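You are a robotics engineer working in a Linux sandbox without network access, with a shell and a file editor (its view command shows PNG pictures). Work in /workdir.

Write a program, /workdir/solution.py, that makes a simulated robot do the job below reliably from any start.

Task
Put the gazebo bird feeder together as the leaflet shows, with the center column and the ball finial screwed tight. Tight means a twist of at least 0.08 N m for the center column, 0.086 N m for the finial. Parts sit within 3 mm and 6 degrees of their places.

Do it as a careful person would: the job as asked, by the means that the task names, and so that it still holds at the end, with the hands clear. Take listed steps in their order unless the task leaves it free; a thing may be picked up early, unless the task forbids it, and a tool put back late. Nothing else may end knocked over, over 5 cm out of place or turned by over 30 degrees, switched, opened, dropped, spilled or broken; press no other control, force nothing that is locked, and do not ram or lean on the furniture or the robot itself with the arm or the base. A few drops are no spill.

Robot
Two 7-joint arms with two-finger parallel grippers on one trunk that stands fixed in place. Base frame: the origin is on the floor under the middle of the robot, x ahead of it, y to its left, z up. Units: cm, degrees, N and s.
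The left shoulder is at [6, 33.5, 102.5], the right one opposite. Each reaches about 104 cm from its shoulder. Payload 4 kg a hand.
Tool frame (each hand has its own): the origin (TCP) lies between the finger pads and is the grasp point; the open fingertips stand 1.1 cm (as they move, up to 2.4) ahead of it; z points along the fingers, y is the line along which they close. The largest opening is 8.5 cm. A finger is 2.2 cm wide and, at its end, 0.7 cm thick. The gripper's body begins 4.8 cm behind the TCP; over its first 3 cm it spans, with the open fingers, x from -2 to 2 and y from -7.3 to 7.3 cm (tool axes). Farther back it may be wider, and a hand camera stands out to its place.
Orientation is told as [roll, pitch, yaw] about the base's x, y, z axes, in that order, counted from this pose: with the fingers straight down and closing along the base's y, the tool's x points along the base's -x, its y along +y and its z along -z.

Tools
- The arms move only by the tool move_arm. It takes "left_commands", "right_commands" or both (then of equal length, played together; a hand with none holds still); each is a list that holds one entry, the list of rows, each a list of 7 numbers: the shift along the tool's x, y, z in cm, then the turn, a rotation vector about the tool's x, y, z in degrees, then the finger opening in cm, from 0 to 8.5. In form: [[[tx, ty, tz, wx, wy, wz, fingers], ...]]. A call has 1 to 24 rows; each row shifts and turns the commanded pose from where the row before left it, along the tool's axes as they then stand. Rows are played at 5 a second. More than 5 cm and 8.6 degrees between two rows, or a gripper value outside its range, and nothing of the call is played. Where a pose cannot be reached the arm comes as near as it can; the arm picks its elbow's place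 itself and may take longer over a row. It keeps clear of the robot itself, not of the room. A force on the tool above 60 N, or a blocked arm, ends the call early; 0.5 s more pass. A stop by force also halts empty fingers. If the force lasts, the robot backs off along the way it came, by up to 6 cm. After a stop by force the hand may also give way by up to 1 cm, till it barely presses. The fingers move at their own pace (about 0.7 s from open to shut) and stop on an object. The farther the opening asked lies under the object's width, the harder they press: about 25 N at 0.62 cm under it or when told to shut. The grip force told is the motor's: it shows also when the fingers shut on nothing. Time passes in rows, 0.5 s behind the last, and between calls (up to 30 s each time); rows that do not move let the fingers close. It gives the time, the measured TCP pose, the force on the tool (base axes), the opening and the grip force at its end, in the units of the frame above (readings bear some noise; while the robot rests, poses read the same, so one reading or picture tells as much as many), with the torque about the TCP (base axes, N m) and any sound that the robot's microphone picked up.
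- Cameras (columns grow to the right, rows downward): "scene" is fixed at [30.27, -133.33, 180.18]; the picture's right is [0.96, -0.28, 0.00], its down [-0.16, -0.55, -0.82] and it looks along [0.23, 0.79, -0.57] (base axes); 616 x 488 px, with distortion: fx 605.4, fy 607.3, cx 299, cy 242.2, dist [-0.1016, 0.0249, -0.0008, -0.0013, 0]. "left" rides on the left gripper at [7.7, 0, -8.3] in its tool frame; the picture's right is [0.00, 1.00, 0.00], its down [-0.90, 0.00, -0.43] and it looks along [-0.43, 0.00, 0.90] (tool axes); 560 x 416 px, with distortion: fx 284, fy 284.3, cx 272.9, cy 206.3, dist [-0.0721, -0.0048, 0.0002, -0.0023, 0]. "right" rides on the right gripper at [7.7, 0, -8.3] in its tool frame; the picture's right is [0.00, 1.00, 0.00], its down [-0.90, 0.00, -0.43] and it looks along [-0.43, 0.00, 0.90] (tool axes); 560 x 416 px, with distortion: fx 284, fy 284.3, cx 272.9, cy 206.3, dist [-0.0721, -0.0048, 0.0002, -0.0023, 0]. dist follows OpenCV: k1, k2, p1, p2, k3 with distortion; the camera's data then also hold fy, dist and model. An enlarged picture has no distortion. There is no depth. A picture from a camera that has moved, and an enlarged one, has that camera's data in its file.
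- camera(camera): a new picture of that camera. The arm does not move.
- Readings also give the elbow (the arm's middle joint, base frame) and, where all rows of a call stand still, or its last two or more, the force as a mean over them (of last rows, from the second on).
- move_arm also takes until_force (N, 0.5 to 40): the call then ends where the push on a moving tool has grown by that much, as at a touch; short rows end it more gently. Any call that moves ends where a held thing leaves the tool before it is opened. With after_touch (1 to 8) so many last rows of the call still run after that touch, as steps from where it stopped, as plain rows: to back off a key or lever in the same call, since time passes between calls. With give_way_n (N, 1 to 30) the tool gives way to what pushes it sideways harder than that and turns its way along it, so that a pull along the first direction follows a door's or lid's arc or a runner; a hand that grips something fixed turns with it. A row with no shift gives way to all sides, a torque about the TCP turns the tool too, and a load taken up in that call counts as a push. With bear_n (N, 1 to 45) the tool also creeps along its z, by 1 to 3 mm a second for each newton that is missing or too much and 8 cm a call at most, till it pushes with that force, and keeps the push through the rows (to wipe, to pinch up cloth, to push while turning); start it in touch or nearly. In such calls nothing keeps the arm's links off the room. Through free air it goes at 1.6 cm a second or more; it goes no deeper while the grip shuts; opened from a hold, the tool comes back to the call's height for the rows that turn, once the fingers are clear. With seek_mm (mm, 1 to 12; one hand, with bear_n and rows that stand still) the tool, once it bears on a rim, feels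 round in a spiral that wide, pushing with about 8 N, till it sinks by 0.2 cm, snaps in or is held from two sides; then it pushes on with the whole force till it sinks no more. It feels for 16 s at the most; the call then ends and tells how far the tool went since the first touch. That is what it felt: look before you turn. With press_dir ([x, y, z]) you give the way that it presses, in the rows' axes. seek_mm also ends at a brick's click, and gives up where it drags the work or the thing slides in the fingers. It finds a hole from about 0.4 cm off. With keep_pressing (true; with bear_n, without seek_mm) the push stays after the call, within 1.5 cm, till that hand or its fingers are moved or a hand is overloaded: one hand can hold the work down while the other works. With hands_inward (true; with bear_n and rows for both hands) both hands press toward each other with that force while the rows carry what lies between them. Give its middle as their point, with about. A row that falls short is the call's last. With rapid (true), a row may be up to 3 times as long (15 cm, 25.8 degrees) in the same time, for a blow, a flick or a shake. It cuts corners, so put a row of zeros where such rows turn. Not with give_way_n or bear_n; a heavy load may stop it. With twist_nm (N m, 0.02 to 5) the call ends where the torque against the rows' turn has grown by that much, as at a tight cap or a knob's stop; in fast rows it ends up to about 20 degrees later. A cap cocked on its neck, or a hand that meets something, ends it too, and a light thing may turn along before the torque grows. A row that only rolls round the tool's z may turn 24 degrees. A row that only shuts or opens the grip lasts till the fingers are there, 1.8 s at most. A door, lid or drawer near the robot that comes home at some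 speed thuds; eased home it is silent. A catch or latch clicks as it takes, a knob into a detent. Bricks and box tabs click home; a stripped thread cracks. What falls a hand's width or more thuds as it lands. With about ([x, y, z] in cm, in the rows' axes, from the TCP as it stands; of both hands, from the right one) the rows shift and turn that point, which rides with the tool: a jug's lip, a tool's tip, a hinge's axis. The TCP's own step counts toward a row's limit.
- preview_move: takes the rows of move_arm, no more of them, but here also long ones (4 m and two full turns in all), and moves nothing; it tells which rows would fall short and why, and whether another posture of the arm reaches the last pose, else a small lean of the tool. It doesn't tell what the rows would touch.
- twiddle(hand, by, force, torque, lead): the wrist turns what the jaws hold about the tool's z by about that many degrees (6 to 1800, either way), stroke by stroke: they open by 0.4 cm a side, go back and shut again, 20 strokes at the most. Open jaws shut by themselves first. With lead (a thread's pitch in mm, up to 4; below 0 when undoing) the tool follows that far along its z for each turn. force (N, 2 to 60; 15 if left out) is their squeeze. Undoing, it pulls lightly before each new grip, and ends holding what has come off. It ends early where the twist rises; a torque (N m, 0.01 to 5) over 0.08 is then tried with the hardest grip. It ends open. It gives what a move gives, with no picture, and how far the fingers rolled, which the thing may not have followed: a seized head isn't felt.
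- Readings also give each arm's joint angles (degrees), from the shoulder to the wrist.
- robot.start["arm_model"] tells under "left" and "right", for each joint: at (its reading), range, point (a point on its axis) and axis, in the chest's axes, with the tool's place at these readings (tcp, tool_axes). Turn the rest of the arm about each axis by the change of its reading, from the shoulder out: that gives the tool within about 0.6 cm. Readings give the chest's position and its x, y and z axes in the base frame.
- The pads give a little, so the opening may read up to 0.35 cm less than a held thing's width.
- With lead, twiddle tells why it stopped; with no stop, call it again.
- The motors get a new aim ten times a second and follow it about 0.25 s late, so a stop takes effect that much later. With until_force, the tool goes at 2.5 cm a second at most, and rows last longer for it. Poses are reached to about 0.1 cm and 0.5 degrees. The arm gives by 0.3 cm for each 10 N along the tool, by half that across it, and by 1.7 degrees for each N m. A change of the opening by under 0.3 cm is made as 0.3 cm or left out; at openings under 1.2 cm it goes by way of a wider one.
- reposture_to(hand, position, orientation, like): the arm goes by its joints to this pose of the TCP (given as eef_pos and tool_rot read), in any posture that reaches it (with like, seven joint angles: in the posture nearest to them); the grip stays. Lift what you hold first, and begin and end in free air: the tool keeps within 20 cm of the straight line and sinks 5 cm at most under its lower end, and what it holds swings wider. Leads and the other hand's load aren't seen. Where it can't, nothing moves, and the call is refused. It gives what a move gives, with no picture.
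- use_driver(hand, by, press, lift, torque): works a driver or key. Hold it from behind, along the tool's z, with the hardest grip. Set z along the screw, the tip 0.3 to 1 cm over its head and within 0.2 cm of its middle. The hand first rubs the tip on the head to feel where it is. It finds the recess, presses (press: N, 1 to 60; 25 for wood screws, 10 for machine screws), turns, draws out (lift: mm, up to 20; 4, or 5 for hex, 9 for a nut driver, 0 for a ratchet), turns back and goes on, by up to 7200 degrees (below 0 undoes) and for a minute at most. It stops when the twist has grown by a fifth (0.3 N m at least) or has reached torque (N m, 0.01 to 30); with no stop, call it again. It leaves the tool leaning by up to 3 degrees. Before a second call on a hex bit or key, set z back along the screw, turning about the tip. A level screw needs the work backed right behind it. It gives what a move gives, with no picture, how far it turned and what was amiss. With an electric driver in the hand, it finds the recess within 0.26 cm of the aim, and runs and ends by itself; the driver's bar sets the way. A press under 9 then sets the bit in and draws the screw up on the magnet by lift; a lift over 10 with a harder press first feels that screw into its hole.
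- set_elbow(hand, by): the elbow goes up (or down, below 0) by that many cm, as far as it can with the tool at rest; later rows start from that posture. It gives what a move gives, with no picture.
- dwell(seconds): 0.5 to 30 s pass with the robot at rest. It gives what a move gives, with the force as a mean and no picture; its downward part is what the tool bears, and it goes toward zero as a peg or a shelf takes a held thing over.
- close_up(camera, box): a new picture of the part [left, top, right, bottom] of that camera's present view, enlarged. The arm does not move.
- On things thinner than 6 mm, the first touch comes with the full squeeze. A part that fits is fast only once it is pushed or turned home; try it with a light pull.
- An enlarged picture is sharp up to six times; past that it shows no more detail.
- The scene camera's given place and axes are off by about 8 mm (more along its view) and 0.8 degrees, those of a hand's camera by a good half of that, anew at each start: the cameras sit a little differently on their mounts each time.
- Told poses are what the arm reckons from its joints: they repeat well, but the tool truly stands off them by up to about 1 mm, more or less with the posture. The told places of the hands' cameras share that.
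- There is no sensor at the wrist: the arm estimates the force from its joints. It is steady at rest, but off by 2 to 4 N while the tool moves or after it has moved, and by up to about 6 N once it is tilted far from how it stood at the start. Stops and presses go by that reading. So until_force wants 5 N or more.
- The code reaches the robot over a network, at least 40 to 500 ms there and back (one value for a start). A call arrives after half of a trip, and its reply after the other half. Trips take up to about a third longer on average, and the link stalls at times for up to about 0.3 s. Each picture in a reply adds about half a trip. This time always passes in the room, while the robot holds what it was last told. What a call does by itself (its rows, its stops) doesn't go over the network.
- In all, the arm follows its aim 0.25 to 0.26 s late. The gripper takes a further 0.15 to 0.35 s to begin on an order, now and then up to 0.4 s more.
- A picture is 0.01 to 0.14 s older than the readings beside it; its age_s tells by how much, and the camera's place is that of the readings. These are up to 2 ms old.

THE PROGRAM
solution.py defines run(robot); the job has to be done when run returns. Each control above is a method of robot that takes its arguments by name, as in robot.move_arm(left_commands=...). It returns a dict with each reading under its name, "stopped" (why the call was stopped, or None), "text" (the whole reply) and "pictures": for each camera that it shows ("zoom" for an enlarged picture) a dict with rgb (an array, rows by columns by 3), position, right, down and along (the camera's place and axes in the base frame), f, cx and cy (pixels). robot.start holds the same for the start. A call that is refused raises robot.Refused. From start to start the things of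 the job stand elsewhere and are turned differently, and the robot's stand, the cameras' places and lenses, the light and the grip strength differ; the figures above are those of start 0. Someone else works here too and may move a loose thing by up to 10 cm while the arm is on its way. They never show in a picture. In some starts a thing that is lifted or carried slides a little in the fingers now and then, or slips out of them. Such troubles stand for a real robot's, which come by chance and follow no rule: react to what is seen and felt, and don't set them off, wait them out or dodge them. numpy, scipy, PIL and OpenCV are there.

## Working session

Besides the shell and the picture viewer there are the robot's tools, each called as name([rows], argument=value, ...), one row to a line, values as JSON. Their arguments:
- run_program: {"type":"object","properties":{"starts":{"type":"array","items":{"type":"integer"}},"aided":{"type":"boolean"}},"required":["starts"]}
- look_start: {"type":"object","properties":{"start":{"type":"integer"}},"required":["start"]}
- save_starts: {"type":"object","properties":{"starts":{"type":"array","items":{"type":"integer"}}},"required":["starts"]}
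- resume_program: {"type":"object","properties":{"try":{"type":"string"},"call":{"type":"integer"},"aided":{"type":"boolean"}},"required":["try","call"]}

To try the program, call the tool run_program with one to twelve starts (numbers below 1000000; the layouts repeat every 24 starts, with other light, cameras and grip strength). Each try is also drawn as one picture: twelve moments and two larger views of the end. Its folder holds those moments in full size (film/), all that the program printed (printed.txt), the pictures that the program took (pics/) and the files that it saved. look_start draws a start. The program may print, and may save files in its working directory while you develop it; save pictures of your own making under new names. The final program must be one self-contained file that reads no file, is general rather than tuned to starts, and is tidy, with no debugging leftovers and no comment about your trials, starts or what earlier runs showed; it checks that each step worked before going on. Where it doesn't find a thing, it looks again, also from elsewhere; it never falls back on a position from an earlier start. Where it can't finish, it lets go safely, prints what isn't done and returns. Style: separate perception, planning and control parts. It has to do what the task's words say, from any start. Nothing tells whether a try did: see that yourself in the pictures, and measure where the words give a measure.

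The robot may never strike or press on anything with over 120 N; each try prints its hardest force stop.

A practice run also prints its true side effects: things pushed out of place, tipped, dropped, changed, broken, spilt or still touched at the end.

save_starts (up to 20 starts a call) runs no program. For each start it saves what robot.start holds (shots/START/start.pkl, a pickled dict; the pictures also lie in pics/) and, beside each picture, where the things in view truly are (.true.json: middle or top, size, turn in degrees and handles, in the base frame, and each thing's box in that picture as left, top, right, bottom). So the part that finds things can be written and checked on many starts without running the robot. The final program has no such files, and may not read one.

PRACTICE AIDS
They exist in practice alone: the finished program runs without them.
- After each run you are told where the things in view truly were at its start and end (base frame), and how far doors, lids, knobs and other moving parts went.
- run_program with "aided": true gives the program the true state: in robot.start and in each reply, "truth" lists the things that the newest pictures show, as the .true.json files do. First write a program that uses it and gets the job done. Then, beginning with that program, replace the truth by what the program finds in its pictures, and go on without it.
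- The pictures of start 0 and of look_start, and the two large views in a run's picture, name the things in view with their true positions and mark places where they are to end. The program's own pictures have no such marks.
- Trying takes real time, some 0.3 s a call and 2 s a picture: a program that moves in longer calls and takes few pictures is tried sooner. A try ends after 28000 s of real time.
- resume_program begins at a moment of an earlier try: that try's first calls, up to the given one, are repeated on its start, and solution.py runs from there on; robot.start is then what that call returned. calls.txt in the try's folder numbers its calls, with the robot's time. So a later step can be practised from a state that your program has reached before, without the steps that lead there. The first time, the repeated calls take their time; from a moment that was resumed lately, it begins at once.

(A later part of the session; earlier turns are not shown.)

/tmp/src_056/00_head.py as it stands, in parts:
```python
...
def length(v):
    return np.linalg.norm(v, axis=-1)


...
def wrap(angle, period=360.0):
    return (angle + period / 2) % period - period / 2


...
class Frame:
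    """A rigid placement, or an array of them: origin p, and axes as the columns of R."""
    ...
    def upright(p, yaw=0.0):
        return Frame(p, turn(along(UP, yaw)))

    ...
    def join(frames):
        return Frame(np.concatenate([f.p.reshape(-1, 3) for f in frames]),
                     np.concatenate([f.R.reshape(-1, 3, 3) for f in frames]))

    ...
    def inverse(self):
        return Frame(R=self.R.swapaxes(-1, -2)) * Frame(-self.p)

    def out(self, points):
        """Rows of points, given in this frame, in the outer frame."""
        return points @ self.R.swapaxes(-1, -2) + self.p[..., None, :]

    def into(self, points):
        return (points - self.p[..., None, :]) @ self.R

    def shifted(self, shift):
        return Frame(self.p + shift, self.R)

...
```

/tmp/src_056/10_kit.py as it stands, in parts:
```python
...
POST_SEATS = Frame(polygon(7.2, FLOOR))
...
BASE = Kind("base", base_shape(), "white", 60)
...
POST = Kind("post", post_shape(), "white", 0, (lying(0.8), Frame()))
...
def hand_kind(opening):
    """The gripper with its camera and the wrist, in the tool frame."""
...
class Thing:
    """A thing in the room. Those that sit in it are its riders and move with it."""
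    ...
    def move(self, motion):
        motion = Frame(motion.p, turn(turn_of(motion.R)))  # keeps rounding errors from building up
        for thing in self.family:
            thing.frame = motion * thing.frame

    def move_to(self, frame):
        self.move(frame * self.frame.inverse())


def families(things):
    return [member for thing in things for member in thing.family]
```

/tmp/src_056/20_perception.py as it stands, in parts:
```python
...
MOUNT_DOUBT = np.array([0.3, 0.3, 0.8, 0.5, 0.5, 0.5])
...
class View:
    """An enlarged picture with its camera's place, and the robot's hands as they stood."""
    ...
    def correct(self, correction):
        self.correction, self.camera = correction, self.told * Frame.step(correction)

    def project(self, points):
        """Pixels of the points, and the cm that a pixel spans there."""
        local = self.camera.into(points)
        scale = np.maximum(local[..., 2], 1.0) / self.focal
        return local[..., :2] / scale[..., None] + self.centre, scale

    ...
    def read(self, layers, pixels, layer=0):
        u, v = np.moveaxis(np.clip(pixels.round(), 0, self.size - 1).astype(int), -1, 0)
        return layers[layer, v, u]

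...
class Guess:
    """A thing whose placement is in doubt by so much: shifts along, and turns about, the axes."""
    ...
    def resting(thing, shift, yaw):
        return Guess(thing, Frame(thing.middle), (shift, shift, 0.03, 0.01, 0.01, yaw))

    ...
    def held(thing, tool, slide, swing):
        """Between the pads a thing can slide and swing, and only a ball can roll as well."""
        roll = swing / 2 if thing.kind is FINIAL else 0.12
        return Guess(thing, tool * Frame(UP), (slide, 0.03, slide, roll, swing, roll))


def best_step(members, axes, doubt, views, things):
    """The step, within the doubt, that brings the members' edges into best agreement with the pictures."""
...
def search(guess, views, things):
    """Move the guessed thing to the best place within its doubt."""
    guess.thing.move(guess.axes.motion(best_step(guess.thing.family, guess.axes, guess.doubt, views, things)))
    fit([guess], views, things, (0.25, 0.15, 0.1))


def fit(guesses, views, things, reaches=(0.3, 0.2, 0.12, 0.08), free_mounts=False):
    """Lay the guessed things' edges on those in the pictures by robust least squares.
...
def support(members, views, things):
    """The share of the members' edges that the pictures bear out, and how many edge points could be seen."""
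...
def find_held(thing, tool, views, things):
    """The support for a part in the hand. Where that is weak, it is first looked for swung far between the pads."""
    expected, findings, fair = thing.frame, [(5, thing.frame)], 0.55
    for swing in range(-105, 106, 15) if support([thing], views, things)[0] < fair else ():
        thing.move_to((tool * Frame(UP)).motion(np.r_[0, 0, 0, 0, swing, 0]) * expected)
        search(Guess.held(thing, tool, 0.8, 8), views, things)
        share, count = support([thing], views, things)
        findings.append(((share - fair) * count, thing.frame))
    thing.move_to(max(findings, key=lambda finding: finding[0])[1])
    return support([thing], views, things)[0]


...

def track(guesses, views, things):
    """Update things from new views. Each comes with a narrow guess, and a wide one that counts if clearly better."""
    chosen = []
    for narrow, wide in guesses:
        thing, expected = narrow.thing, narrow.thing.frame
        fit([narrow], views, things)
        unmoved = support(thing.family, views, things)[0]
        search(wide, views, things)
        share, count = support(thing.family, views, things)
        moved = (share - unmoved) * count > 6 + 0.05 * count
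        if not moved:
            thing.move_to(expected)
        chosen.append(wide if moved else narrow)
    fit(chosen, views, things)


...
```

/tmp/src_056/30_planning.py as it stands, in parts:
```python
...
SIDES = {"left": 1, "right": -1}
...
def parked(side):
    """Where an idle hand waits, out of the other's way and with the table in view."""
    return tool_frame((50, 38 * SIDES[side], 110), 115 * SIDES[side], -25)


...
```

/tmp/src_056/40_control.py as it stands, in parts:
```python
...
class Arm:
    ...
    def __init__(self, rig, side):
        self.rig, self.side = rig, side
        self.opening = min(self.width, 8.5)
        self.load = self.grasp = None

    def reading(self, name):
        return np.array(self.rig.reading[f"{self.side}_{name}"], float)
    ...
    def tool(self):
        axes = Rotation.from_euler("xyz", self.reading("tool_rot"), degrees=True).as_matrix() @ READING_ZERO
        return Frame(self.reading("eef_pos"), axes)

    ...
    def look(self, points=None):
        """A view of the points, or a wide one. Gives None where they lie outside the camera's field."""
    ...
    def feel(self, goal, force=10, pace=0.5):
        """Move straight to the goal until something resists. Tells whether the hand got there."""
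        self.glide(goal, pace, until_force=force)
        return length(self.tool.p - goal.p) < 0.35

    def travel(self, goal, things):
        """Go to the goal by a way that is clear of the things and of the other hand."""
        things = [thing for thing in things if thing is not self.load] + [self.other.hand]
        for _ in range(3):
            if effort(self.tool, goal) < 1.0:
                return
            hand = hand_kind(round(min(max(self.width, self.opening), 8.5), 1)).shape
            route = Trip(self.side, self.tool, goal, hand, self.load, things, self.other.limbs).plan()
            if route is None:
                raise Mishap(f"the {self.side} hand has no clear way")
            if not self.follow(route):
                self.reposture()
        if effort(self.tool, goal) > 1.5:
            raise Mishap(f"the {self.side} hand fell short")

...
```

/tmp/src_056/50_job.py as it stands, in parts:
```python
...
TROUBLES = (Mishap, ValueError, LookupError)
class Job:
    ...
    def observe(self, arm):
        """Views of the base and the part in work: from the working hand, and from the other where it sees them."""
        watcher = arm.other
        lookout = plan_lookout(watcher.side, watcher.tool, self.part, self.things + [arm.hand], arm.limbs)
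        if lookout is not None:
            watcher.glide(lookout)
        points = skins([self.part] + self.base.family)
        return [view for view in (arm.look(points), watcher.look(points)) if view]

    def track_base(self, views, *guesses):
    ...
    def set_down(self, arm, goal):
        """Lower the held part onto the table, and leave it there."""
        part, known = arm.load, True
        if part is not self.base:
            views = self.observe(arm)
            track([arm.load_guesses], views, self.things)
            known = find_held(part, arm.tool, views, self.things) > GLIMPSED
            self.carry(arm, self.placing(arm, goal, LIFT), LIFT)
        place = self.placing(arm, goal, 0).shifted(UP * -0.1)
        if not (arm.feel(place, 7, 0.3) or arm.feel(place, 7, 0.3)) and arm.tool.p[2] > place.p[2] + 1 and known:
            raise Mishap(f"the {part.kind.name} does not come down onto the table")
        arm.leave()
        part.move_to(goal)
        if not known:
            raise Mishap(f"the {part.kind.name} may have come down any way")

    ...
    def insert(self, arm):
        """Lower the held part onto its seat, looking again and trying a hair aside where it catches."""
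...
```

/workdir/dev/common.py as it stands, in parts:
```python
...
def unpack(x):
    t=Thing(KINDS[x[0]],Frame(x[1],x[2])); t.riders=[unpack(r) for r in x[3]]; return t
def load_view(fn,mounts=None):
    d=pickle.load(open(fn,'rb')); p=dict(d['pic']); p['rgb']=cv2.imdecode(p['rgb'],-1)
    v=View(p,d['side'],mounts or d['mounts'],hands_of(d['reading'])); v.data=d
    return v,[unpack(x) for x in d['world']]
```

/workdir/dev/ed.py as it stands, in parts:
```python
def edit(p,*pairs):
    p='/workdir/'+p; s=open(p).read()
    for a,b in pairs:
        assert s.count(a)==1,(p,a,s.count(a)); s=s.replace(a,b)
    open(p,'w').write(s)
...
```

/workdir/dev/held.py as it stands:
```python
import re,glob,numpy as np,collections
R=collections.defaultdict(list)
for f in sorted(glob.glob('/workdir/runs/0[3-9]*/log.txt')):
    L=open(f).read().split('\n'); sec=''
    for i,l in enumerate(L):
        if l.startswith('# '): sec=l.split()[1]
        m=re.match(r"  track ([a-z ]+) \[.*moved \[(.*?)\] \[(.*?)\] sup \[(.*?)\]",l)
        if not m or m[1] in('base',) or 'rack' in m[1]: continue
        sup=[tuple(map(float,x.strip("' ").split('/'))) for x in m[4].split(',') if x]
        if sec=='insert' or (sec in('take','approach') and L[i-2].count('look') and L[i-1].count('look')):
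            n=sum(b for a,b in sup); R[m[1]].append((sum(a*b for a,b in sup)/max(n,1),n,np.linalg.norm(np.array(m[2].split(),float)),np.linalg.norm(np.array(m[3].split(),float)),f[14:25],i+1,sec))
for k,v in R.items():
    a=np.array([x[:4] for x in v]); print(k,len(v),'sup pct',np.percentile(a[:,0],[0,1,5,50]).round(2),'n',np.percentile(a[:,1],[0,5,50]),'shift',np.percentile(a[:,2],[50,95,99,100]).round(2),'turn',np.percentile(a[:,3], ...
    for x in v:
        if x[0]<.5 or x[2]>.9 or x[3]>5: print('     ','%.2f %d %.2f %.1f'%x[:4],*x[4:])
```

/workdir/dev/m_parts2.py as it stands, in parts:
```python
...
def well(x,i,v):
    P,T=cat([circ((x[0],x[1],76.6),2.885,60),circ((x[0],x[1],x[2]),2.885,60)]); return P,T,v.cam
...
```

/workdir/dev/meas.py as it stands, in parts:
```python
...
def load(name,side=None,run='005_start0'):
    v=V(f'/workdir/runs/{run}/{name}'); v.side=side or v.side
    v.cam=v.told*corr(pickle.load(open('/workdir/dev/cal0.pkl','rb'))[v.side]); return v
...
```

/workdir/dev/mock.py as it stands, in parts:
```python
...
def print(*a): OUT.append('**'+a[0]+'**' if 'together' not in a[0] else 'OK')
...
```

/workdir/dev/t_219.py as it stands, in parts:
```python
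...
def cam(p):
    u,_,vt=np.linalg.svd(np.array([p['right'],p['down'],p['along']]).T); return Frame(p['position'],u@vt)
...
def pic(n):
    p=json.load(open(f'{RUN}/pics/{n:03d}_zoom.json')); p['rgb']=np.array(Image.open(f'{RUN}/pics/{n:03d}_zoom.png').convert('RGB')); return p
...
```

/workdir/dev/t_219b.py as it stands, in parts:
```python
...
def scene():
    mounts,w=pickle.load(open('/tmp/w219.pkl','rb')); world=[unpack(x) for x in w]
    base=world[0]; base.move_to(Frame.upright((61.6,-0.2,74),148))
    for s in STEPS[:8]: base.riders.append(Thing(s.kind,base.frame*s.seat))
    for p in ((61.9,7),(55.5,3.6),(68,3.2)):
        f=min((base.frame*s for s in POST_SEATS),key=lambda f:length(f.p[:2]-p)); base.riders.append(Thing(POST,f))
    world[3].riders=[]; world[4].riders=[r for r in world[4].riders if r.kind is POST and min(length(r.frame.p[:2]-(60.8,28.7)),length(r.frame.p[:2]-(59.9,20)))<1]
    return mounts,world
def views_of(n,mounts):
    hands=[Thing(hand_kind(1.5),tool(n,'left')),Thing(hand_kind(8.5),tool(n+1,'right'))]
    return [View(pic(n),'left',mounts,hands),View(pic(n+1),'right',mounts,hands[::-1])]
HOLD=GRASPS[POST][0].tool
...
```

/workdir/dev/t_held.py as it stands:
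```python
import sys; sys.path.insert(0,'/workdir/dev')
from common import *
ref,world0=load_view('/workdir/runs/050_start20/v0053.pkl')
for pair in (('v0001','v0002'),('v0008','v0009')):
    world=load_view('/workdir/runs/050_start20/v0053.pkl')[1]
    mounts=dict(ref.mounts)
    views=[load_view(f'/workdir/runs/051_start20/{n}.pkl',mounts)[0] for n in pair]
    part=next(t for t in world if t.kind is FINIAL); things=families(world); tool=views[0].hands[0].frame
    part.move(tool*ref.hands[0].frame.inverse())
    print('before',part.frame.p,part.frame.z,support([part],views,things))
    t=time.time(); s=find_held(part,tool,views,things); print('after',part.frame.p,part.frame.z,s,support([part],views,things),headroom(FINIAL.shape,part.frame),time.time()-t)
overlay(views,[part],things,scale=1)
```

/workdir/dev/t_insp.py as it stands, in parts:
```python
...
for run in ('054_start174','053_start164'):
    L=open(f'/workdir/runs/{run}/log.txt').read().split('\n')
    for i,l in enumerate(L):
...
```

```bash
cd /workdir; cat > dev/regs.py <<'E'
import re,glob,sys,numpy as np
for f in sorted(glob.glob(f'/workdir/runs/{sys.argv[1]}*/log.txt')):
    T=open(f).read(); S=[]
    for m in re.finditer(r"track base .*sup \['([\d.]+)/(\d+)', '([\d.]+)/(\d+)'\]",T): S.append([float(x) for x in m.groups()])
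    if not S: continue
    S=np.array(S); tries=re.findall(r'TRY (\w+).* (True|False)',T)
    print(f[14:-8],len(S),'own %.2f watcher %.2f'%(np.median(S[:,0]),np.median(S[:,2])),'low own',int(((S[:,0]<.6)&(S[:,1]>80)).sum()),'low watcher',int(((S[:,2]<.6)&(S[:,3]>80)).sum()),'failed tries',sum(t[1]=='False' for t in tries),'mishaps',T.count('MISHAP'))
E
python3 dev/regs.py '05[3-6]'; python3 dev/held.py | grep -v '^   ' | cut -c1-200; python3 dev/t_held.py
```

```text
053_start164 62 own 0.91 watcher 0.89 low own 0 low watcher 0 failed tries 1 mishaps 0
053_start166 73 own 0.88 watcher 0.87 low own 0 low watcher 0 failed tries 12 mishaps 1
053_start168 64 own 0.86 watcher 0.86 low own 1 low watcher 0 failed tries 2 mishaps 0
053_start169 64 own 0.90 watcher 0.86 low own 0 low watcher 0 failed tries 4 mishaps 0
053_start170 63 own 0.92 watcher 0.89 low own 0 low watcher 0 failed tries 1 mishaps 0
053_start171 62 own 0.92 watcher 0.89 low own 1 low watcher 0 failed tries 1 mishaps 3
053_start172 62 own 0.91 watcher 0.88 low own 0 low watcher 0 failed tries 0 mishaps 0
053_start173 62 own 0.91 watcher 0.90 low own 0 low watcher 0 failed tries 1 mishaps 1
054_start174 61 own 0.90 watcher 0.84 low own 0 low watcher 0 failed tries 0 mishaps 0
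054_start175 62 own 0.92 watcher 0.90 low own 0 low watcher 0 failed tries 1 mishaps 0
054_start176 79 own 0.89 watcher 0.86 low own 0 low watcher 0 failed tries 16 mishaps 3
054_start177 61 own 0.90 watcher 0.85 low own 1 low watcher 0 failed tries 0 mishaps 1
054_start178 59 own 0.91 watcher 0.90 low own 0 low watcher 0 failed tries 0 mishaps 1
054_start179 62 own 0.93 watcher 0.89 low own 0 low watcher 0 failed tries 1 mishaps 0
054_start180 61 own 0.91 watcher 0.88 low own 0 low watcher 0 failed tries 0 mishaps 0
054_start181 63 own 0.92 watcher 0.90 low own 0 low watcher 0 failed tries 2 mishaps 0
055_start182 61 own 0.93 watcher 0.89 low own 0 low watcher 0 failed tries 0 mishaps 1
055_start183 60 own 0.90 watcher 0.88 low own 0 low watcher 0 failed tries 0 mishaps 1
055_start184 61 own 0.89 watcher 0.86 low own 0 low watcher 0 failed tries 0 mishaps 3
055_start185 62 own 0.91 watcher 0.88 low own 0 low watcher 0 failed tries 1 mishaps 0
055_start186 12 own 0.95 watcher 0.94 low own 0 low watcher 0 failed tries 2 mishaps 7
055_start187 62 own 0.92 watcher 0.89 low own 1 low watcher 0 failed tries 1 mishaps 0
055_start189 60 own 0.90 watcher 0.89 low own 0 low watcher 0 failed tries 0 mishaps 0
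055_start191 60 own 0.95 watcher 0.89 low own 0 low watcher 0 failed tries 0 mishaps 1
056_start193 61 own 0.91 watcher 0.89 low own 0 low watcher 0 failed tries 0 mishaps 0
056_start201 62 own 0.89 watcher 0.87 low own 0 low watcher 0 failed tries 1 mishaps 0
056_start204 61 own 0.91 watcher 0.89 low own 0 low watcher 0 failed tries 1 mishaps 0
056_start205 61 own 0.91 watcher 0.90 low own 0 low watcher 0 failed tries 0 mishaps 0
056_start207 65 own 0.93 watcher 0.89 low own 0 low watcher 0 failed tries 4 mishaps 1
056_start208 64 own 0.94 watcher 0.91 low own 0 low watcher 0 failed tries 3 mishaps 0
056_start210 60 own 0.92 watcher 0.87 low own 0 low watcher 0 failed tries 0 mishaps 0
056_start214 64 own 0.93 watcher 0.88 low own 0 low watcher 0 failed tries 3 mishaps 1
finial 162 sup pct [0.47 0.62 0.68 0.81] n [54. 65. 82.] shift [0.06 0.15 0.51 1.77] turn [ 0.3  1.1  2.9 21.2]
center column 91 sup pct [0.84 0.85 0.87 0.95] n [129. 138. 161.] shift [0.06 0.11 0.12 0.13] turn [0.1 0.3 0.3 0.4]
seed tube 121 sup pct [0.75 0.78 0.82 0.9 ] n [111. 126. 181.] shift [0.07 0.19 0.32 0.61] turn [0.3 0.9 1.4 1.4]
railing 734 sup pct [0.26 0.68 0.77 0.89] n [32. 51. 88.] shift [0.05 0.17 0.51 1.03] turn [0.1 0.6 3.2 6.6]
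post 705 sup pct [0.5  0.7  0.76 0.89] n [27. 51. 83.] shift [0.05 0.11 0.14 0.21] turn [0.1 0.5 0.7 1.1]
eave ring 114 sup pct [0.92 0.92 0.93 0.97] n [316.  339.1 430. ] shift [0.05 0.26 0.47 0.48] turn [0.1 0.6 2.7 3.2]
roof 115 sup pct [0.74 0.78 0.81 0.89] n [247.  297.1 379. ] shift [0.06 0.14 0.52 0.93] turn [0.2 0.5 0.9 1.1]
before [59.96 46.28 79.34] [ 0.    1.   -0.07] (np.float64(0.11363636363636363), 88)
after [59.93 47.73 75.49] [0.01 0.53 0.85] 0.7558139534883721 (np.float64(0.7558139534883721), 86) 0.5357344703979834 1.1006720066070557
before [60.03 46.34 78.74] [ 0.    1.   -0.07] (np.float64(0.25274725274725274), 91)
after [59.92 47.44 75.18] [0.03 0.63 0.78] 0.8068181818181818 (np.float64(0.8068181818181818), 88) 0.05257163863305436 1.087585687637329
```

```bash
cd /workdir; cat > dev/t_disc.py <<'E'
exec(open('/workdir/dev/common.py').read())
import re
for run in sys.argv[1:]:
    ns=sorted(int(f[-8:-4]) for f in glob.glob(f'/workdir/runs/{run}/v*.pkl')); R=[]; t0=time.time()
    pairs=[n for n in ns if n+1 in ns]
    for n in pairs[:8:2]+pairs[8:-10:5]+pairs[-10::2]:
        a,w=load_view(f'/workdir/runs/{run}/v{n:04d}.pkl'); b,_=load_view(f'/workdir/runs/{run}/v{n+1:04d}.pkl',a.mounts)
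        base=next(t for t in w if t.kind is BASE); things=families(w); exp=base.frame; out=[]
        for v in (a,b):
            base.move_to(exp); search(Guess.resting(base,.8,12),[v],things); out.append((base.frame,*support(base.family,[v],things)))
        d=out[0][0].p-out[1][0].p
        R.append('%d%s r%d d%.2f y%.1f %.2f/%d %.2f/%d'%(n,a.side[0],len(base.riders),length(d),wrap(out[0][0].yaw-out[1][0].yaw,60),*out[0][1:],*out[1][1:]))
    print(run,'%.1f s each'%((time.time()-t0)/len(R))); print('   '+' | '.join(R))
E
python3 dev/t_disc.py 053_start166 054_start176 > /tmp/d1.txt & python3 dev/t_disc.py 056_start207 056_start210 > /tmp/d2.txt; wait; cat /tmp/d1.txt /tmp/d2.txt; grep 'TRY.*False\|MISHAP' runs/053_start166/log.txt runs/054_start176/log.txt | cut -c10-18,26-110
```

```text
053_start166 0.6 s each
   52r r0 d0.17 y1.6 0.93/14 0.91/485 | 92l r0 d0.05 y0.0 0.93/338 0.92/516 | 139l r0 d0.07 y0.1 0.90/442 0.91/515 | 183l r0 d0.07 y0.0 0.90/446 0.90/509 | 232r r1 d0.39 y-8.4 0.93/42 0.81/651 | 285r r2 d0.12 y-0.1 0.96/419 0.87/544 | 447r r4 d0.04 y0.2 0.90/365 0.86/787 | 475r r4 d0.04 y0.1 0.85/312 0.84/733 | 505r r4 d0.03 y0.0 0.88/328 0.85/727 | 568r r6 d0.06 y-0.0 0.93/648 0.87/871 | 614l r7 d0.05 y0.2 0.85/603 0.89/973 | 661l r9 d0.11 y0.3 0.84/649 0.88/1048 | 710l r11 d0.10 y0.2 0.81/852 0.88/1028 | 757r r12 d0.13 y0.0 0.89/998 0.79/1146 | 822r r14 d0.11 y0.0 0.66/617 0.75/1230 | 867l r15 d0.52 y4.3 0.93/14 0.85/740 | 888r r16 d0.36 y-0.1 1.00/69 0.72/949 | 898r r16 d0.29 y-1.0 0.99/91 0.72/954 | 944r r16 d0.34 y-0.1 0.98/246 0.73/926 | 1006r r16 d0.30 y-0.2 0.96/256 0.75/923 | 1051r r16 d0.18 y-0.2 0.97/228 0.74/932
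054_start176 0.6 s each
   67l r0 d0.34 y-0.0 0.94/334 0.94/487 | 79l r0 d0.27 y0.0 0.99/424 0.94/487 | 140l r0 d0.31 y0.0 0.97/427 0.98/489 | 185l r0 d0.30 y0.1 0.96/432 0.97/509 | 215r r1 d0.16 y-0.1 0.97/201 0.93/526 | 293r r3 d0.21 y-0.1 0.90/372 0.86/517 | 346l r4 d0.40 y0.1 0.92/532 0.84/723 | 470r r6 d0.13 y0.2 0.89/648 0.87/923 | 525l r7 d0.41 y-0.1 0.86/596 0.92/586 | 587l r9 d0.37 y-0.2 0.88/655 0.83/1048 | 635l r11 d0.34 y-0.0 0.87/893 0.84/1161 | 673l r12 d0.41 y0.1 0.89/918 0.87/1025 | 737l r13 d0.32 y-0.1 0.87/763 0.85/878 | 767l r13 d0.29 y-0.1 0.85/742 0.84/882 | 820l r13 d0.13 y-0.1 0.00/0 0.84/1234 | 881r r14 d0.06 y-0.1 0.60/375 0.86/1221 | 923l r15 d0.56 y-1.9 1.00/8 0.81/786 | 947l r16 d0.47 y-0.1 0.79/14 0.73/1014 | 959l r16 d0.45 y1.7 0.92/13 0.74/1014 | 1007l r16 d0.32 y0.1 0.97/259 0.77/992 | 1068l r16 d0.31 y0.1 0.98/259 0.78/987 | 1113l r16 d0.29 y-0.2 0.95/269 0.76/1012
056_start207 0.6 s each
   51l r0 d0.04 y-0.0 0.00/0 0.98/545 | 88l r0 d0.06 y-0.0 0.94/326 0.94/502 | 134l r0 d0.05 y0.1 0.94/428 0.94/505 | 178l r0 d0.06 y0.1 0.95/432 0.94/491 | 251r r1 d0.05 y-4.6 0.88/42 0.84/649 | 299r r2 d0.03 y0.0 0.94/487 0.92/235 | 365r r4 d0.12 y-0.0 0.97/451 0.90/750 | 434l r6 d0.10 y0.3 0.92/365 0.94/682 | 473r r7 d0.16 y-0.0 0.96/604 0.92/884 | 523l r9 d0.10 y-0.0 0.81/644 0.89/1031 | 559l r10 d0.12 y0.1 0.88/821 0.89/1094 | 608l r12 d0.06 y0.1 0.85/823 0.92/671 | 671r r14 d0.13 y-0.0 0.87/964 0.86/1251 | 715l r15 d0.13 y0.5 1.00/8 0.88/712 | 745l r16 d0.03 y-0.2 0.95/77 0.85/972 | 757l r16 d0.03 y-0.2 0.95/76 0.85/974 | 810r r16 d0.30 y-0.1 0.98/258 0.83/972 | 878r r16 d0.25 y-0.2 0.98/254 0.84/947 | 922r r16 d0.28 y-0.4 0.99/235 0.84/968
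056_start210 0.5 s each
   52r r0 d0.09 y0.0 0.00/0 0.94/528 | 92l r0 d0.24 y-0.1 0.98/327 0.98/508 | 139l r0 d0.20 y-0.1 0.99/419 0.97/507 | 183l r0 d0.18 y-0.1 0.99/417 0.95/504 | 224r r1 d0.37 y-4.6 0.89/37 0.85/658 | 271l r2 d0.28 y-0.1 0.91/390 0.91/615 | 341r r4 d0.17 y0.1 0.89/340 0.94/757 | 405l r6 d0.28 y0.0 0.94/386 0.85/667 | 446l r7 d0.13 y0.0 0.95/612 0.86/901 | 496l r9 d0.22 y0.1 0.90/657 0.88/1084 | 543l r11 d0.14 y-0.2 0.91/915 0.85/1079 | 582l r12 d0.17 y-0.3 0.90/1011 0.89/878 | 639r r14 d0.11 y0.3 0.80/449 0.89/962 | 673l r15 d0.12 y-0.1 0.00/0 0.85/877 | 703r r16 d0.10 y-0.3 0.95/58 0.85/919 | 725l r16 d0.10 y-0.2 0.99/265 0.85/1064 | 803l r16 d0.10 y-0.1 0.99/264 0.85/1061 | 863l r16 d0.05 y-0.7 0.97/267 0.85/989
start166/:  TRY seed tube [0.06 0.05 1.43] -0.1 [-0.1  0. ] False
start166/:!!! MISHAP the railing slipped out of the fingers | call 353
start166/:  TRY railing [-0.01  0.    1.66] -0.1 [-0.1  0.3] False
start166/:  TRY railing [-0.05  0.03  1.64] 0.2 [ 0.1 -0. ] False
start166/:  TRY railing [0.14 0.06 0.53] 0.0 [-0.4 -0. ] False
start166/:  TRY railing [-0.05 -0.06  1.61] -0.0 [0.2 0.1] False
start166/:  TRY railing [-0.13 -0.01  1.62] -0.1 [-0.4 -0.1] False
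start166/:  TRY railing [ 0.14 -0.05  0.44] -0.1 [ 0.1 -0.1] False
start166/:  TRY railing [0.07 0.06 1.29] 0.1 [-0.3  0.3] False
start166/:  TRY railing [-0.09  0.05  1.54] 0.2 [0.3 0.2] False
start166/:  TRY railing [-0.1  -0.03  1.52] -0.2 [-0.2  0.1] False
start166/:  TRY post [0.03 0.01 1.18] 29.3 [-0.2  0.1] False
start166/:  TRY finial [0.07 0.01 0.98] -0.5 [0.1 0.3] False
start176/:!!! MISHAP the railing does not sit in its place | call 347
start176/:!!! MISHAP the post met something on its way down | call 695
start176/:  TRY post [ 0.03 31.32 27.2 ] 28.9 [-26.2  40.6] False
start176/:  TRY post [ 0.04 -0.08  1.9 ] 2.4 [ 0.  -0.3] False
start176/:  TRY post [ 0.06 -0.07  1.91] 2.5 [0.2 0.4] False
start176/:  TRY post [ 0.06 -0.01  1.88] 2.4 [ 0.2 -0.2] False
start176/:  TRY post [-0.04  0.01  1.91] 2.6 [-0.3 -0.5] False
start176/:  TRY post [0.06 0.02 1.88] 2.6 [ 0.  -0.2] False
start176/:  TRY post [-0.01 -0.12  1.94] 2.6 [-0.3  0.2] False
start176/:  TRY post [0.22 0.14 1.9 ] 2.6 [0.1 0. ] False
start176/:  TRY post [-0.07  0.13  1.88] 2.7 [0.1 0.1] False
start176/:  TRY post [-0.11  0.05  1.91] 2.5 [-0.2 -0.1] False
start176/:  TRY post [-0.17 -0.12  1.9 ] 2.5 [ 0.2 -0.1] False
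start176/:  TRY post [ 0.03 -0.13  1.89] 2.7 [ 0.  -0.2] False
start176/:  TRY post [ 0.26 -0.09  1.9 ] 2.7 [-0.   0.5] False
start176/:!!! MISHAP the post does not go into its seat | call 796
start176/:  TRY post [-0.03 -0.    1.48] 15.2 [-0.  -0.3] False
start176/:  TRY finial [-0.05  0.03  1.2 ] 0.1 [-0.1  0.1] False
start176/:  TRY finial [-0.01  0.05  1.17] -0.1 [-0.3  0.3] False
```

```bash
cd /workdir; cat > dev/t_219e.py <<'E'
import sys; sys.argv+=['y','z']
exec(open('/workdir/dev/t_219b.py').read())
for n in (74,75,120,121,293,294,336,337): print(n,cam(pic(n)).p,pic(n)['f'],end=' | ')
print()
mounts,w=pickle.load(open('/tmp/w219.pkl','rb')); world=[unpack(x) for x in w]; views=[]
for n,s in zip((26,29,32,40,43,46,75),['left']*3+['right']*4):
    o='right' if s=='left' else 'left'
    views.append(View(pic(n),s,mounts,[Thing(hand_kind(8.5),tool(n,s)),Thing(hand_kind(8.5),parked(o))]))
things=families(world); v=views[-1]
print('before',['%.2f/%d'%support(t.family,[v],things) for t in world[:5]])
v.correct(v.correction-best_step(families(world[:5]),v.camera,MOUNT_DOUBT*.6,[v],things)); print(v.correction-mounts['right'])
print(mounts)
fit([Guess.resting(t,1,5) for t in world[:5]],views,things,(0.5,.3,.2,.1,.1),free_mounts=True); print(mounts)
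for v in views: print(v.side,(v.correction-mounts[v.side]).round(3),['%.2f/%d'%support(t.family,[v],things) for t in world[:5]])
for t in world[:5]: print(t.kind.name,t.frame.p)
_,world=scene(); base=world[0]; things=families(world)
for v in views_of(900,mounts):
    base.move_to(Frame.upright((61.6,-0.2,74),148)); search(Guess.resting(base,.5,3),[v],things); print(v.side,base.frame.p,base.frame.yaw)
E
python3 dev/t_219e.py
```

```text
74 [ 58.55 -50.02  90.46] 376.0 | 75 [ 45.7   47.44 114.16] 871.4 | 120 [ 65.82  -3.41 106.71] 491.0 | 121 [ 45.7  -47.47 114.26] 721.2 | 293 [ 52.21   5.94 104.14] 302.8 | 294 [ 45.55  47.43 114.22] 534.9 | 336 [53.49 12.44 87.28] 237.4 | 337 [64.9  48.67 95.88] 705.7 | 
before ['0.37/528', '0.17/295', '0.57/7', '0.38/604', '0.33/15']
[-0.   -0.19 -0.28 -0.1   0.31 -0.57]
{'left': array([-0.18, -0.05,  0.08, -0.38,  0.5 ,  0.13]), 'right': array([ 0.27,  0.52,  0.34,  0.02, -0.23,  0.81])}
{'left': array([-0.16, -0.04,  0.06, -0.37,  0.48,  0.25]), 'right': array([ 0.19,  0.28,  0.23, -0.24, -0.06,  0.72])}
left [-0.02  0.   -0.   -0.   -0.02 -0.01] ['0.83/506', '0.00/0', '0.83/322', '0.78/60', '0.88/488']
left [-0.01 -0.04  0.02 -0.06  0.04  0.03] ['0.85/554', '0.92/195', '0.69/322', '0.68/604', '0.73/554']
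left [ 0.02  0.04 -0.02  0.05 -0.02 -0.02] ['0.89/501', '0.00/0', '0.71/292', '0.94/47', '0.72/408']
right [-0.03  0.02  0.02  0.02 -0.15  0.13] ['0.84/504', '0.89/206', '0.84/43', '0.63/522', '0.33/40']
right [ 0.1   0.01  0.02  0.03 -0.04  0.2 ] ['0.92/521', '0.86/300', '0.67/193', '0.76/344', '0.65/255']
right [-0.02  0.15  0.1   0.03 -0.    0.18] ['0.87/502', '0.86/264', '0.78/77', '0.69/621', '0.61/28']
right [-0.06 -0.18 -0.15 -0.07  0.19 -0.51] ['0.93/528', '0.92/295', '1.00/16', '0.89/582', '0.73/22']
base [68.1   0.19 74.07]
eave ring [ 77.48 -33.75  74.07]
roof [76.57 24.41 74.06]
railing rack [ 55.16 -24.99  74.03]
post rack [58.38 24.58 74.1 ]
left [61.82 -0.25 74.  ] 147.85231457011747
right [61.19 -0.03 74.06] 148.59066575083062
```

```bash
cd /workdir; cat > dev/t_219e.py <<'E'
import sys; sys.argv+=['y','z']
exec(open('/workdir/dev/t_219b.py').read())
mounts,w=pickle.load(open('/tmp/w219.pkl','rb')); world=[unpack(x) for x in w]; views=[]
for n,s in zip((26,29,32,40,43,46,75,121),['left']*3+['right']*3+['left','right']):
    o='right' if s=='left' else 'left'
    views.append(View(pic(n),s,mounts,[Thing(hand_kind(8.5),tool(n,s)),Thing(hand_kind(8.5),parked(o))]))
things=families(world)
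v=views[-1]; e=v.edges_of; v.edges_of=lambda m,t: (np.zeros((0,3)),)*2 if m==[world[0]] else e([x for x in m if x is not world[0]],t)
for v in views[-2:]:
    print('before',['%.2f/%d'%support(t.family,[v],things) for t in world[:5]])
    v.correct(v.correction-best_step(families(world[:5]),v.camera,MOUNT_DOUBT*.6,[v],things)); print(v.correction-mounts[v.side])
print(mounts)
fit([Guess.resting(t,1,5) for t in world[:5]],views,things,(0.5,.3,.2,.1,.1),free_mounts=True); print(mounts)
for v in views: print(v.side,(v.correction-mounts[v.side]).round(3),['%.2f/%d'%support(t.family,[v],things) for t in world[:5]])
for t in world[:5]: print(t.kind.name,t.frame.p)
_,world=scene(); base=world[0]; things=families(world)
for v in views_of(900,mounts):
    base.move_to(Frame.upright((61.6,-0.2,74),148)); search(Guess.resting(base,.5,3),[v],things); print(v.side,base.frame.p,base.frame.yaw)
E
python3 dev/t_219e.py; python3 - <<'E'
import json
for t in json.load(open('/workdir/shots/219/pics/000_scene.true.json')) if 1 else []:
    print(t) if isinstance(t,dict) and t.get('name') in('feeder base','eave ring','shingle roof') else None
E
```

```text
before ['0.87/528', '0.61/295', '1.00/19', '0.71/514', '0.88/24']
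[ 0.12  0.09 -0.12  0.09 -0.19 -0.04]
before ['0.00/0', '0.00/0', '0.19/264', '0.00/0', '0.07/624']
[-0.18 -0.03 -0.1   0.01 -0.26 -0.01]
{'left': array([-0.18, -0.05,  0.08, -0.38,  0.5 ,  0.13]), 'right': array([ 0.27,  0.52,  0.34,  0.02, -0.23,  0.81])}
{'left': array([-0.21, -0.03,  0.05, -0.36,  0.51, -0.09]), 'right': array([ 0.28,  0.5 ,  0.32,  0.01, -0.34,  0.6 ])}
left [-0.07 -0.05  0.01  0.01 -0.02 -0.01] ['0.83/506', '0.00/0', '0.83/322', '0.80/60', '0.86/490']
left [-0.02  0.03  0.04 -0.1   0.03  0.04] ['0.85/554', '0.91/195', '0.69/322', '0.68/604', '0.73/544']
left [0.11 0.   0.01 0.07 0.06 0.02] ['0.89/501', '0.00/0', '0.72/292', '0.91/47', '0.72/413']
right [-0.04 -0.01  0.01 -0.01 -0.05 -0.06] ['0.84/504', '0.91/207', '0.83/46', '0.63/522', '0.57/37']
right [ 0.08 -0.03  0.04  0.04  0.1   0.06] ['0.89/549', '0.85/300', '0.67/193', '0.77/327', '0.65/253']
right [ 0.06  0.07 -0.01 -0.03  0.13 -0.01] ['0.86/502', '0.84/261', '0.83/77', '0.69/645', '0.54/28']
left [-0.03  0.01 -0.06  0.03 -0.07 -0.05] ['0.94/528', '0.95/295', '1.00/18', '0.90/498', '0.83/24']
right [-0.1  -0.02 -0.04 -0.01 -0.18  0.01] ['0.00/0', '0.00/0', '0.75/264', '0.00/0', '0.55/624']
base [68.08  0.27 74.03]
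eave ring [ 77.68 -33.6   74.06]
roof [76.42 24.54 74.03]
railing rack [ 55.27 -24.96  74.07]
post rack [58.22 24.6  74.09]
left [61.76 -0.19 74.03] 148.1391406935009
right [61.38  0.   74.01] 148.50718655285166
```

```bash
cd /workdir; L=runs/054_start176/log.txt; n=$(grep -n 'post met something' $L | cut -d: -f1); sed -n "$((n-12)),$((n+1))p" $L | cut -c1-170; grep -v '^[0-9]\|confirm\|track base' $L | sed -n '/post met something/,/does not go into/p' | cut -c1-170 | head -14;  n=$(grep -n 'railing does not sit' $L | cut -d: -f1); sed -n "$((n-16)),$((n))p" $L | cut -c1-170
```

```text
687    l 12r [70.82 13.17 94.43] 45/29.8/0.3 F [ 0. -1. -3.] Tz 0.42 g 1.6 40 q [ 37  50  18  56  16  66 -77] t 1375.3  
688    l 11r [ 67.91   3.03 100.12] 38/30.2/0.0 F [ 1.  0. -2.] Tz 0.25 g 1.6 39 q [ 44  50  16  46  17  76 -75] t 1378.1  
689    l 9r [64.68  0.09 91.35] 38/30.2/0.0 F [ 2. -0. -1.] Tz 0.37 g 1.6 40 q [ 49  52  15  58  19  66 -85] t 1380.5  
# insert | call 689 real 1371
690    look l 399.8
691    look r 866.8
  track base [62.07  6.88 73.97] yaw -7.8 lean [ 0.1 -0.1] moved [-0.07  0.01  0.  ] [ 0.  0. -0.] sup ['0.83/755', '0.86/1039'] 
  track post [65.06  0.38 82.29] yaw -127.4 lean [-0.6 -0.5] moved [0.1  0.08 0.02] [ 0.3 -0.4  0. ] sup ['0.80/10', '0.43/42'] 
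692    l 1r [64.99  0.2  91.01] 37/32.0/0.3 F [ 1. -0. -1.] Tz 0.53 g 1.56 40 q [ 50  53  16  58  20  64 -86] t 1383.9  
693    l 2r [64.85  0.17 90.36] 38/32.9/0.6 F [ 2. -1.  0.] Tz 0.55 g 1.56 40 q [ 50  54  17  58  21  64 -87] t 1384.9  
694    l 9r [64.92  0.16 89.73] 38/33.1/0.2 F [ 2. -1.  0.] Tz 0.33 g 1.56 39 q [ 51  54  17  59  21  63 -88] t 1386.5 stopped in row 5 (left hand): FORCE 
695    l 8r [64.93  0.21 89.74] 38/32.6/0.3 F [ 0. -1. -0.] Tz 0.45 g 1.56 40 q [ 50  54  17  59  21  63 -87] t 1387.6 stopped in row 3 (left hand): FORCE 
!!! MISHAP the post met something on its way down | call 695
# recover | call 695 real 1381
!!! MISHAP the post met something on its way down | call 695
# recover | call 695 real 1381
# take_stock | call 713 real 1417
# fit_part post | call 713 real 1418
  TRY post [ 0.03 31.32 27.2 ] 28.9 [-26.2  40.6] False
# insert | call 720 real 1441
  track post [65.07  0.26 82.41] yaw -125.3 lean [-0.9 -0.4] moved [ 0.16  0.06 -0.03] [ 0.5 -0.7  0. ] sup ['0.60/10', '0.91/43'] 
  track post [64.73  0.24 77.34] yaw -125.4 lean [ 0.1 -0.4] moved [ 0.05  0.03 -0.  ] [ 0.3 -0.3 -0. ] sup ['0.50/10', '0.95/43'] 
  TRY post [ 0.04 -0.08  1.9 ] 2.4 [ 0.  -0.3] False
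  track post [64.88  0.22 77.77] yaw -125.4 lean [ 0.1 -0.3] moved [0.   0.01 0.  ] [ 0.  0. -0.] sup ['0.50/10', '0.98/43'] 
  TRY post [ 0.06 -0.07  1.91] 2.5 [0.2 0.4] False
  track post [64.8   0.13 77.79] yaw -125.4 lean [0.4 0.5] moved [-0.04 -0.03 -0.  ] [-0.1  0.1  0. ] sup ['0.40/10', '0.98/44'] 
  TRY post [ 0.06 -0.01  1.88] 2.4 [ 0.2 -0.2] False
  track post [64.86  0.17 77.81] yaw -125.4 lean [ 0.3 -0.2] moved [0.   0.   0.02] [-0.   0.1  0. ] sup ['0.40/10', '0.91/43'] 
338    l 8r [55.94  8.85 82.88] 52/32.4/-0.1 F [ 2. -1. -1.] Tz 0.49 g 0.88 40 q [  51   49   14   85   28   53 -112] t 695.9  
339    look l 304.3
340    look r 860.4
  track base [62.03  6.7  73.98] yaw -8.3 lean [ 0.  -0.1] moved [-0.01  0.02  0.02] [-0.   0.  -0.1] sup ['0.92/413', '0.85/707'] 
  track railing [57.09 10.49 77.2 ] yaw 52.0 lean [0.2 0.2] moved [-0.02  0.02 -0.01] [-0.1  0.1  0. ] sup ['1.00/15', '0.87/30'] 
341    l 1r [55.95  8.84 82.89] 52/32.5/-0.1 F [ 1. -1. -1.] Tz 0.42 g 0.88 39 q [  51   49   14   85   28   53 -112] t 697.8  
342    l 5r [55.97  8.95 82.4 ] 51/32.8/-0.2 F [ 1. -0.  0.] Tz 0.34 g 0.88 39 q [  51   49   14   86   28   52 -112] t 699.4  
343    l 13r [55.97  8.82 81.08] 52/33.1/-0.2 F [ 1. -0.  0.] Tz 0.56 g 0.88 40 q [  51   50   14   86   30   51 -114] t 702.7 stopped in row 13 (left hand): FORCE 
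  TRY railing [0.02 0.07 0.24] -0.1 [ 0.4 -0.1] True
344    l 1r [55.97  8.83 81.08] 52/33.1/-0.2 F [ 1. -0.  0.] Tz 0.57 g 1.6 0 q [  51   50   14   86   30   51 -114] t 704.2  
345    l 8r [53.57  5.91 87.  ] 52/33.1/-0.3 F [ 1. -1. -1.] Tz 0.21 g 1.6 0 q [  54   45   13   83   28   60 -113] t 706.4  
# inspect | call 345 real 743
346    look l 310.0
347    look r 866.8
  track base [62.02  6.7  74.01] yaw -8.1 lean [ 0.  -0.1] moved [-0.01 -0.01  0.03] [0.  0.  0.2] sup ['0.93/523', '0.85/730'] 
  track railing [57.13 10.53 75.58] yaw -128.4 lean [ 0.1 -0.1] moved [ 0.01 -0.01  0.12] [-0.   0.1 -0.2] sup ['0.88/43', '0.69/84'] 
!!! MISHAP the railing does not sit in its place | call 347
```

```bash
cd /workdir; cat > /tmp/e1.py <<'E'
import sys; sys.path.insert(0,'/workdir/dev')
from ed import edit
edit('src/20_perception.py',
('''    def project(self, points):
''','''    def shift(self, shift):
        self.told = self.told.shifted(shift)
        self.correct(self.correction)

    def project(self, points):
'''),
('''    expected, findings, fair = thing.frame, [(5, thing.frame)], 0.55
    for swing in range(-105, 106, 15) if support([thing], views, things)[0] < fair else ():
''','''    expected, findings = thing.frame, [(9, thing.frame)]
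    for swing in range(-105, 106, 15) if support([thing], views, things)[0] < 0.5 else ():
'''),
('''(share - fair) * count''','''(share - 0.55) * count'''),
('''def track(guesses, views, things):
''','''def disagreement(thing, views, things):
    """How far the first of two views sees a thing from where the second does. Nothing unless both see it well."""
    expected, places = thing.frame, []
    for view in views:
        search(Guess.resting(thing, 0.8, 12), [view], things)
        share, count = support(thing.family, [view], things)
        if share > 0.6 and count > 300:
            places.append(thing.frame.p)
        thing.move_to(expected)
    return places[0] - places[1] if len(places) == 2 else np.zeros(3)


def track(guesses, views, things):
'''))
edit('src/40_control.py',
('''        self.load = self.grasp = None
''','''        self.load = self.grasp = None
        self.squint = np.zeros(3)  # to be added to where this camera, from afar, sees the other hand's work
'''))
edit('src/50_job.py',
('''        """Views of the base and the part in work: from the working hand, and from the other where it sees them."""
''','''        """Views of the base and the part in work: from the working hand, and from the other where it sees them.

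        The other hand looks from afar, so its view is shifted to agree with the working hand's about the base.
        """
'''),
('''        return [view for view in (arm.look(points), watcher.look(points)) if view]
''','''        close, distant = arm.look(points), watcher.look(points)
        if distant:
            distant.shift(watcher.squint)
        if close and distant:
            gap = disagreement(self.base, [close, distant], self.things)
            distant.shift(gap)
            watcher.squint += gap
        return [view for view in (close, distant) if view]
'''),
('''        """Lower the held part onto the table, and leave it there."""
''','''        """Lower the held part onto the table, and leave it there. One that keeps touching early is left even so."""
'''),
('''        if not (arm.feel(place, 7, 0.3) or arm.feel(place, 7, 0.3)) and arm.tool.p[2] > place.p[2] + 1 and known:
            raise''','''        early = not (arm.feel(place, 7, 0.3) or arm.feel(place, 7, 0.3)) and arm.tool.p[2] > place.p[2] + 1
        if early and known and self.setbacks < 3:
            raise'''),
('''        if not known:
''','''        if early or not known:
'''),
('''        for _ in range(3):
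            with contextlib.suppress(*TROUBLES):
''','''        for _ in range(5):
            self.setbacks += 1
            with contextlib.suppress(*TROUBLES):
'''))
E
python3 /tmp/e1.py; cat > dev/t_219f.py <<'E'
import sys; sys.argv+=['y','z']
exec(open('/workdir/dev/t_219b.py').read())
for seed in range(4):
    DICE=np.random.default_rng(seed+1)
    mounts,world=scene(); base=world[0]; squint=np.zeros(3)
    part=Thing(POST,tool(900,'left')*HOLD.inverse()); world.append(part); things=families(world); last=tool(900,'left')
    for n in (900,904,910):
        views=views_of(n,mounts); T=tool(n,'left'); part.move(T*last.inverse()); last=T
        views[1].shift(squint); gap=disagreement(base,views,things); views[1].shift(gap); squint+=gap
        track([(Guess.resting(base,.15,1),Guess.resting(base,.8,12)),(Guess.held(part,T,.06,.6),Guess.held(part,T,.5,6))],views,things)
        print('  ',n,gap,'base',base.frame.p,'%.2f'%support(base.family,views,things)[0],'post',(base.frame*POST_SEATS[1]).into(part.frame.p[None]),part.frame.z,['%.2f/%d'%support([part],[v],things) for v in views])
E
python3 dev/t_219f.py; python3 dev/t_held.py
```

```text
   900 [ 0.47 -0.27 -0.02] base [61.78 -0.21 74.02] 0.85 post [[ 0.09 -0.06  7.28]] [0. 0. 1.] ['0.81/62', '0.55/66']
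   904 [-0.02 -0.03  0.  ] base [61.76 -0.19 74.01] 0.87 post [[0.04 0.02 2.11]] [0.01 0.01 1.  ] ['0.88/56', '0.66/67']
   910 [-0.01 -0.01 -0.01] base [61.76 -0.2  74.02] 0.86 post [[ 0.1  -0.09  2.16]] [-0. -0.  1.] ['0.78/58', '0.69/65']
   900 [ 0.47 -0.27 -0.01] base [61.78 -0.21 74.02] 0.85 post [[ 0.09 -0.06  7.28]] [0. 0. 1.] ['0.81/62', '0.55/66']
   904 [-0.02 -0.03 -0.01] base [61.76 -0.19 74.02] 0.87 post [[0.04 0.02 2.11]] [0.01 0.01 1.  ] ['0.88/56', '0.66/67']
   910 [-0.   -0.01  0.02] base [61.76 -0.2  74.02] 0.86 post [[ 0.1  -0.09  2.16]] [-0. -0.  1.] ['0.78/58', '0.69/65']
   900 [ 0.47 -0.27 -0.01] base [61.78 -0.21 74.02] 0.85 post [[ 0.09 -0.06  7.28]] [0. 0. 1.] ['0.81/62', '0.55/66']
   904 [-0.01 -0.03  0.  ] base [61.76 -0.19 74.02] 0.87 post [[0.04 0.02 2.11]] [0.01 0.01 1.  ] ['0.88/56', '0.66/67']
   910 [-0.01 -0.02 -0.  ] base [61.76 -0.2  74.02] 0.86 post [[ 0.09 -0.06  2.16]] [-0.  0.  1.] ['0.79/58', '0.69/65']
   900 [ 0.47 -0.26  0.01] base [61.78 -0.21 74.02] 0.85 post [[ 0.09 -0.06  7.28]] [0. 0. 1.] ['0.81/62', '0.55/66']
   904 [-0.02 -0.03 -0.02] base [61.76 -0.19 74.02] 0.87 post [[0.04 0.02 2.11]] [0.01 0.01 1.  ] ['0.88/56', '0.66/67']
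   910 [-0.01 -0.01 -0.  ] base [61.76 -0.2  74.02] 0.86 post [[ 0.09 -0.06  2.16]] [-0.  0.  1.] ['0.79/58', '0.69/65']
before [59.96 46.28 79.34] [ 0.    1.   -0.07] (np.float64(0.11363636363636363), 88)
after [59.93 47.73 75.49] [0.01 0.53 0.85] 0.7558139534883721 (np.float64(0.7558139534883721), 86) 0.5357344703979834 1.182572603225708
before [60.03 46.34 78.74] [ 0.    1.   -0.07] (np.float64(0.25274725274725274), 91)
after [59.92 47.44 75.18] [0.03 0.63 0.78] 0.8068181818181818 (np.float64(0.8068181818181818), 88) 0.05257163863305436 1.1408374309539795
```

```bash
cd /workdir; cat > dev/t_reg.py <<'E'
exec(open('/workdir/dev/common.py').read())
import re
for run in sys.argv[1:]:
    T=open(f'/workdir/runs/{run}/log.txt').read(); R=[]; squint={s:np.zeros(3) for s in SIDES}
    for m in re.finditer(r'# insert \| call \d+.*\n(\d+) +look (.).*\n\d+ +look .*\n  track base.*\n  track ([a-z ]+) \[',T):
        n=int(m[1]); res=[]
        for new in (0,1):
            a,w=load_view(f'/workdir/runs/{run}/v{n:04d}.pkl'); b,_=load_view(f'/workdir/runs/{run}/v{n+1:04d}.pkl',a.mounts); views=[a,b]
            base=next(t for t in w if t.kind is BASE); things=families(w); tl=a.hands[list(SIDES).index(a.side)].frame
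            part=min((t for t in w if t.kind.name==m[3]),key=lambda t:length(t.middle-tl.p))
            if new: b.shift(squint[b.side]); g=disagreement(base,views,things); b.shift(g); squint[b.side]+=g
            track([(Guess.resting(base,.15,1),Guess.resting(base,.8,12)),(Guess.held(part,tl,.06,.6),Guess.held(part,tl,.5,6))],views,things)
            res.append((part.frame.p-base.frame.p,[support([part],[v],things)[0] for v in views]+[support(base.family,[v],things)[0] for v in views]))
        d=res[1][0]-res[0][0]; R.append((length(d[:2]),abs(d[2]),*res[0][1],*res[1][1]))
        if length(d)>.08 or abs(np.subtract(res[0][1],res[1][1])).max()>.15: print('   ',n,m[3],d,np.array(res[0][1]),'->',np.array(res[1][1]))
    R=np.array(R); print(run,len(R),'mean',R.mean(0),'squint',list(squint.values()))
E
python3 dev/t_reg.py 054_start176 056_start207 056_start214 > /tmp/d1.txt & python3 dev/t_reg.py 053_start166 056_start210 056_start208 > /tmp/d2.txt; wait; cat /tmp/d1.txt /tmp/d2.txt
```

```text
    335 railing [-0.02 -0.02 -0.12] [1.   0.94 0.91 0.86] -> [1.   0.97 0.91 0.86]
    912 roof [ 0.01  0.1  -0.01] [0.99 0.81 0.   0.71] -> [0.99 0.84 0.   0.71]
    943 finial [ 0.03  0.18 -0.06] [0.9  0.68 0.48 0.74] -> [0.88 0.69 0.4  0.73]
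054_start176 19 mean [0.04 0.02 0.91 0.87 0.8  0.85 0.91 0.88 0.79 0.85] squint [array([-0.26,  0.08,  0.12]), array([ 0.27, -0.19,  0.08])]
    361 railing [ 0.05  0.21 -0.02] [0.95 0.83 0.93 0.91] -> [0.95 0.56 0.94 0.92]
    434 railing [0.01 0.02 0.15] [1.   0.82 0.9  0.94] -> [1.   0.89 0.91 0.93]
056_start207 16 mean [0.02 0.01 0.94 0.88 0.84 0.89 0.94 0.86 0.84 0.89] squint [array([-0.03, -0.13, -0.03]), array([-0.06, -0.01,  0.07])]
056_start214 17 mean [0.01 0.01 0.95 0.86 0.83 0.87 0.95 0.86 0.83 0.88] squint [array([-0.03, -0.19,  0.09]), array([0.1 , 0.01, 0.17])]
053_start166 16 mean [0.01 0.01 0.94 0.81 0.81 0.85 0.93 0.81 0.81 0.85] squint [array([ 0.07, -0.08,  0.01]), array([-0.07,  0.04, -0.04])]
    405 railing [0.04 0.04 0.13] [1.   0.68 0.93 0.88] -> [1.   0.84 0.92 0.87]
056_start210 17 mean [0.01 0.02 0.94 0.89 0.83 0.87 0.94 0.9  0.83 0.87] squint [array([-0.06,  0.11,  0.03]), array([ 0.09, -0.09, -0.11])]
    697 roof [ 0.06  0.25 -0.  ] [0.98 0.82 0.   0.76] -> [0.98 0.96 0.   0.76]
056_start208 17 mean [0.03 0.01 0.95 0.86 0.85 0.9  0.95 0.87 0.84 0.9 ] squint [array([-0.04,  0.06,  0.03]), array([-0.01, -0.27, -0.04])]
```

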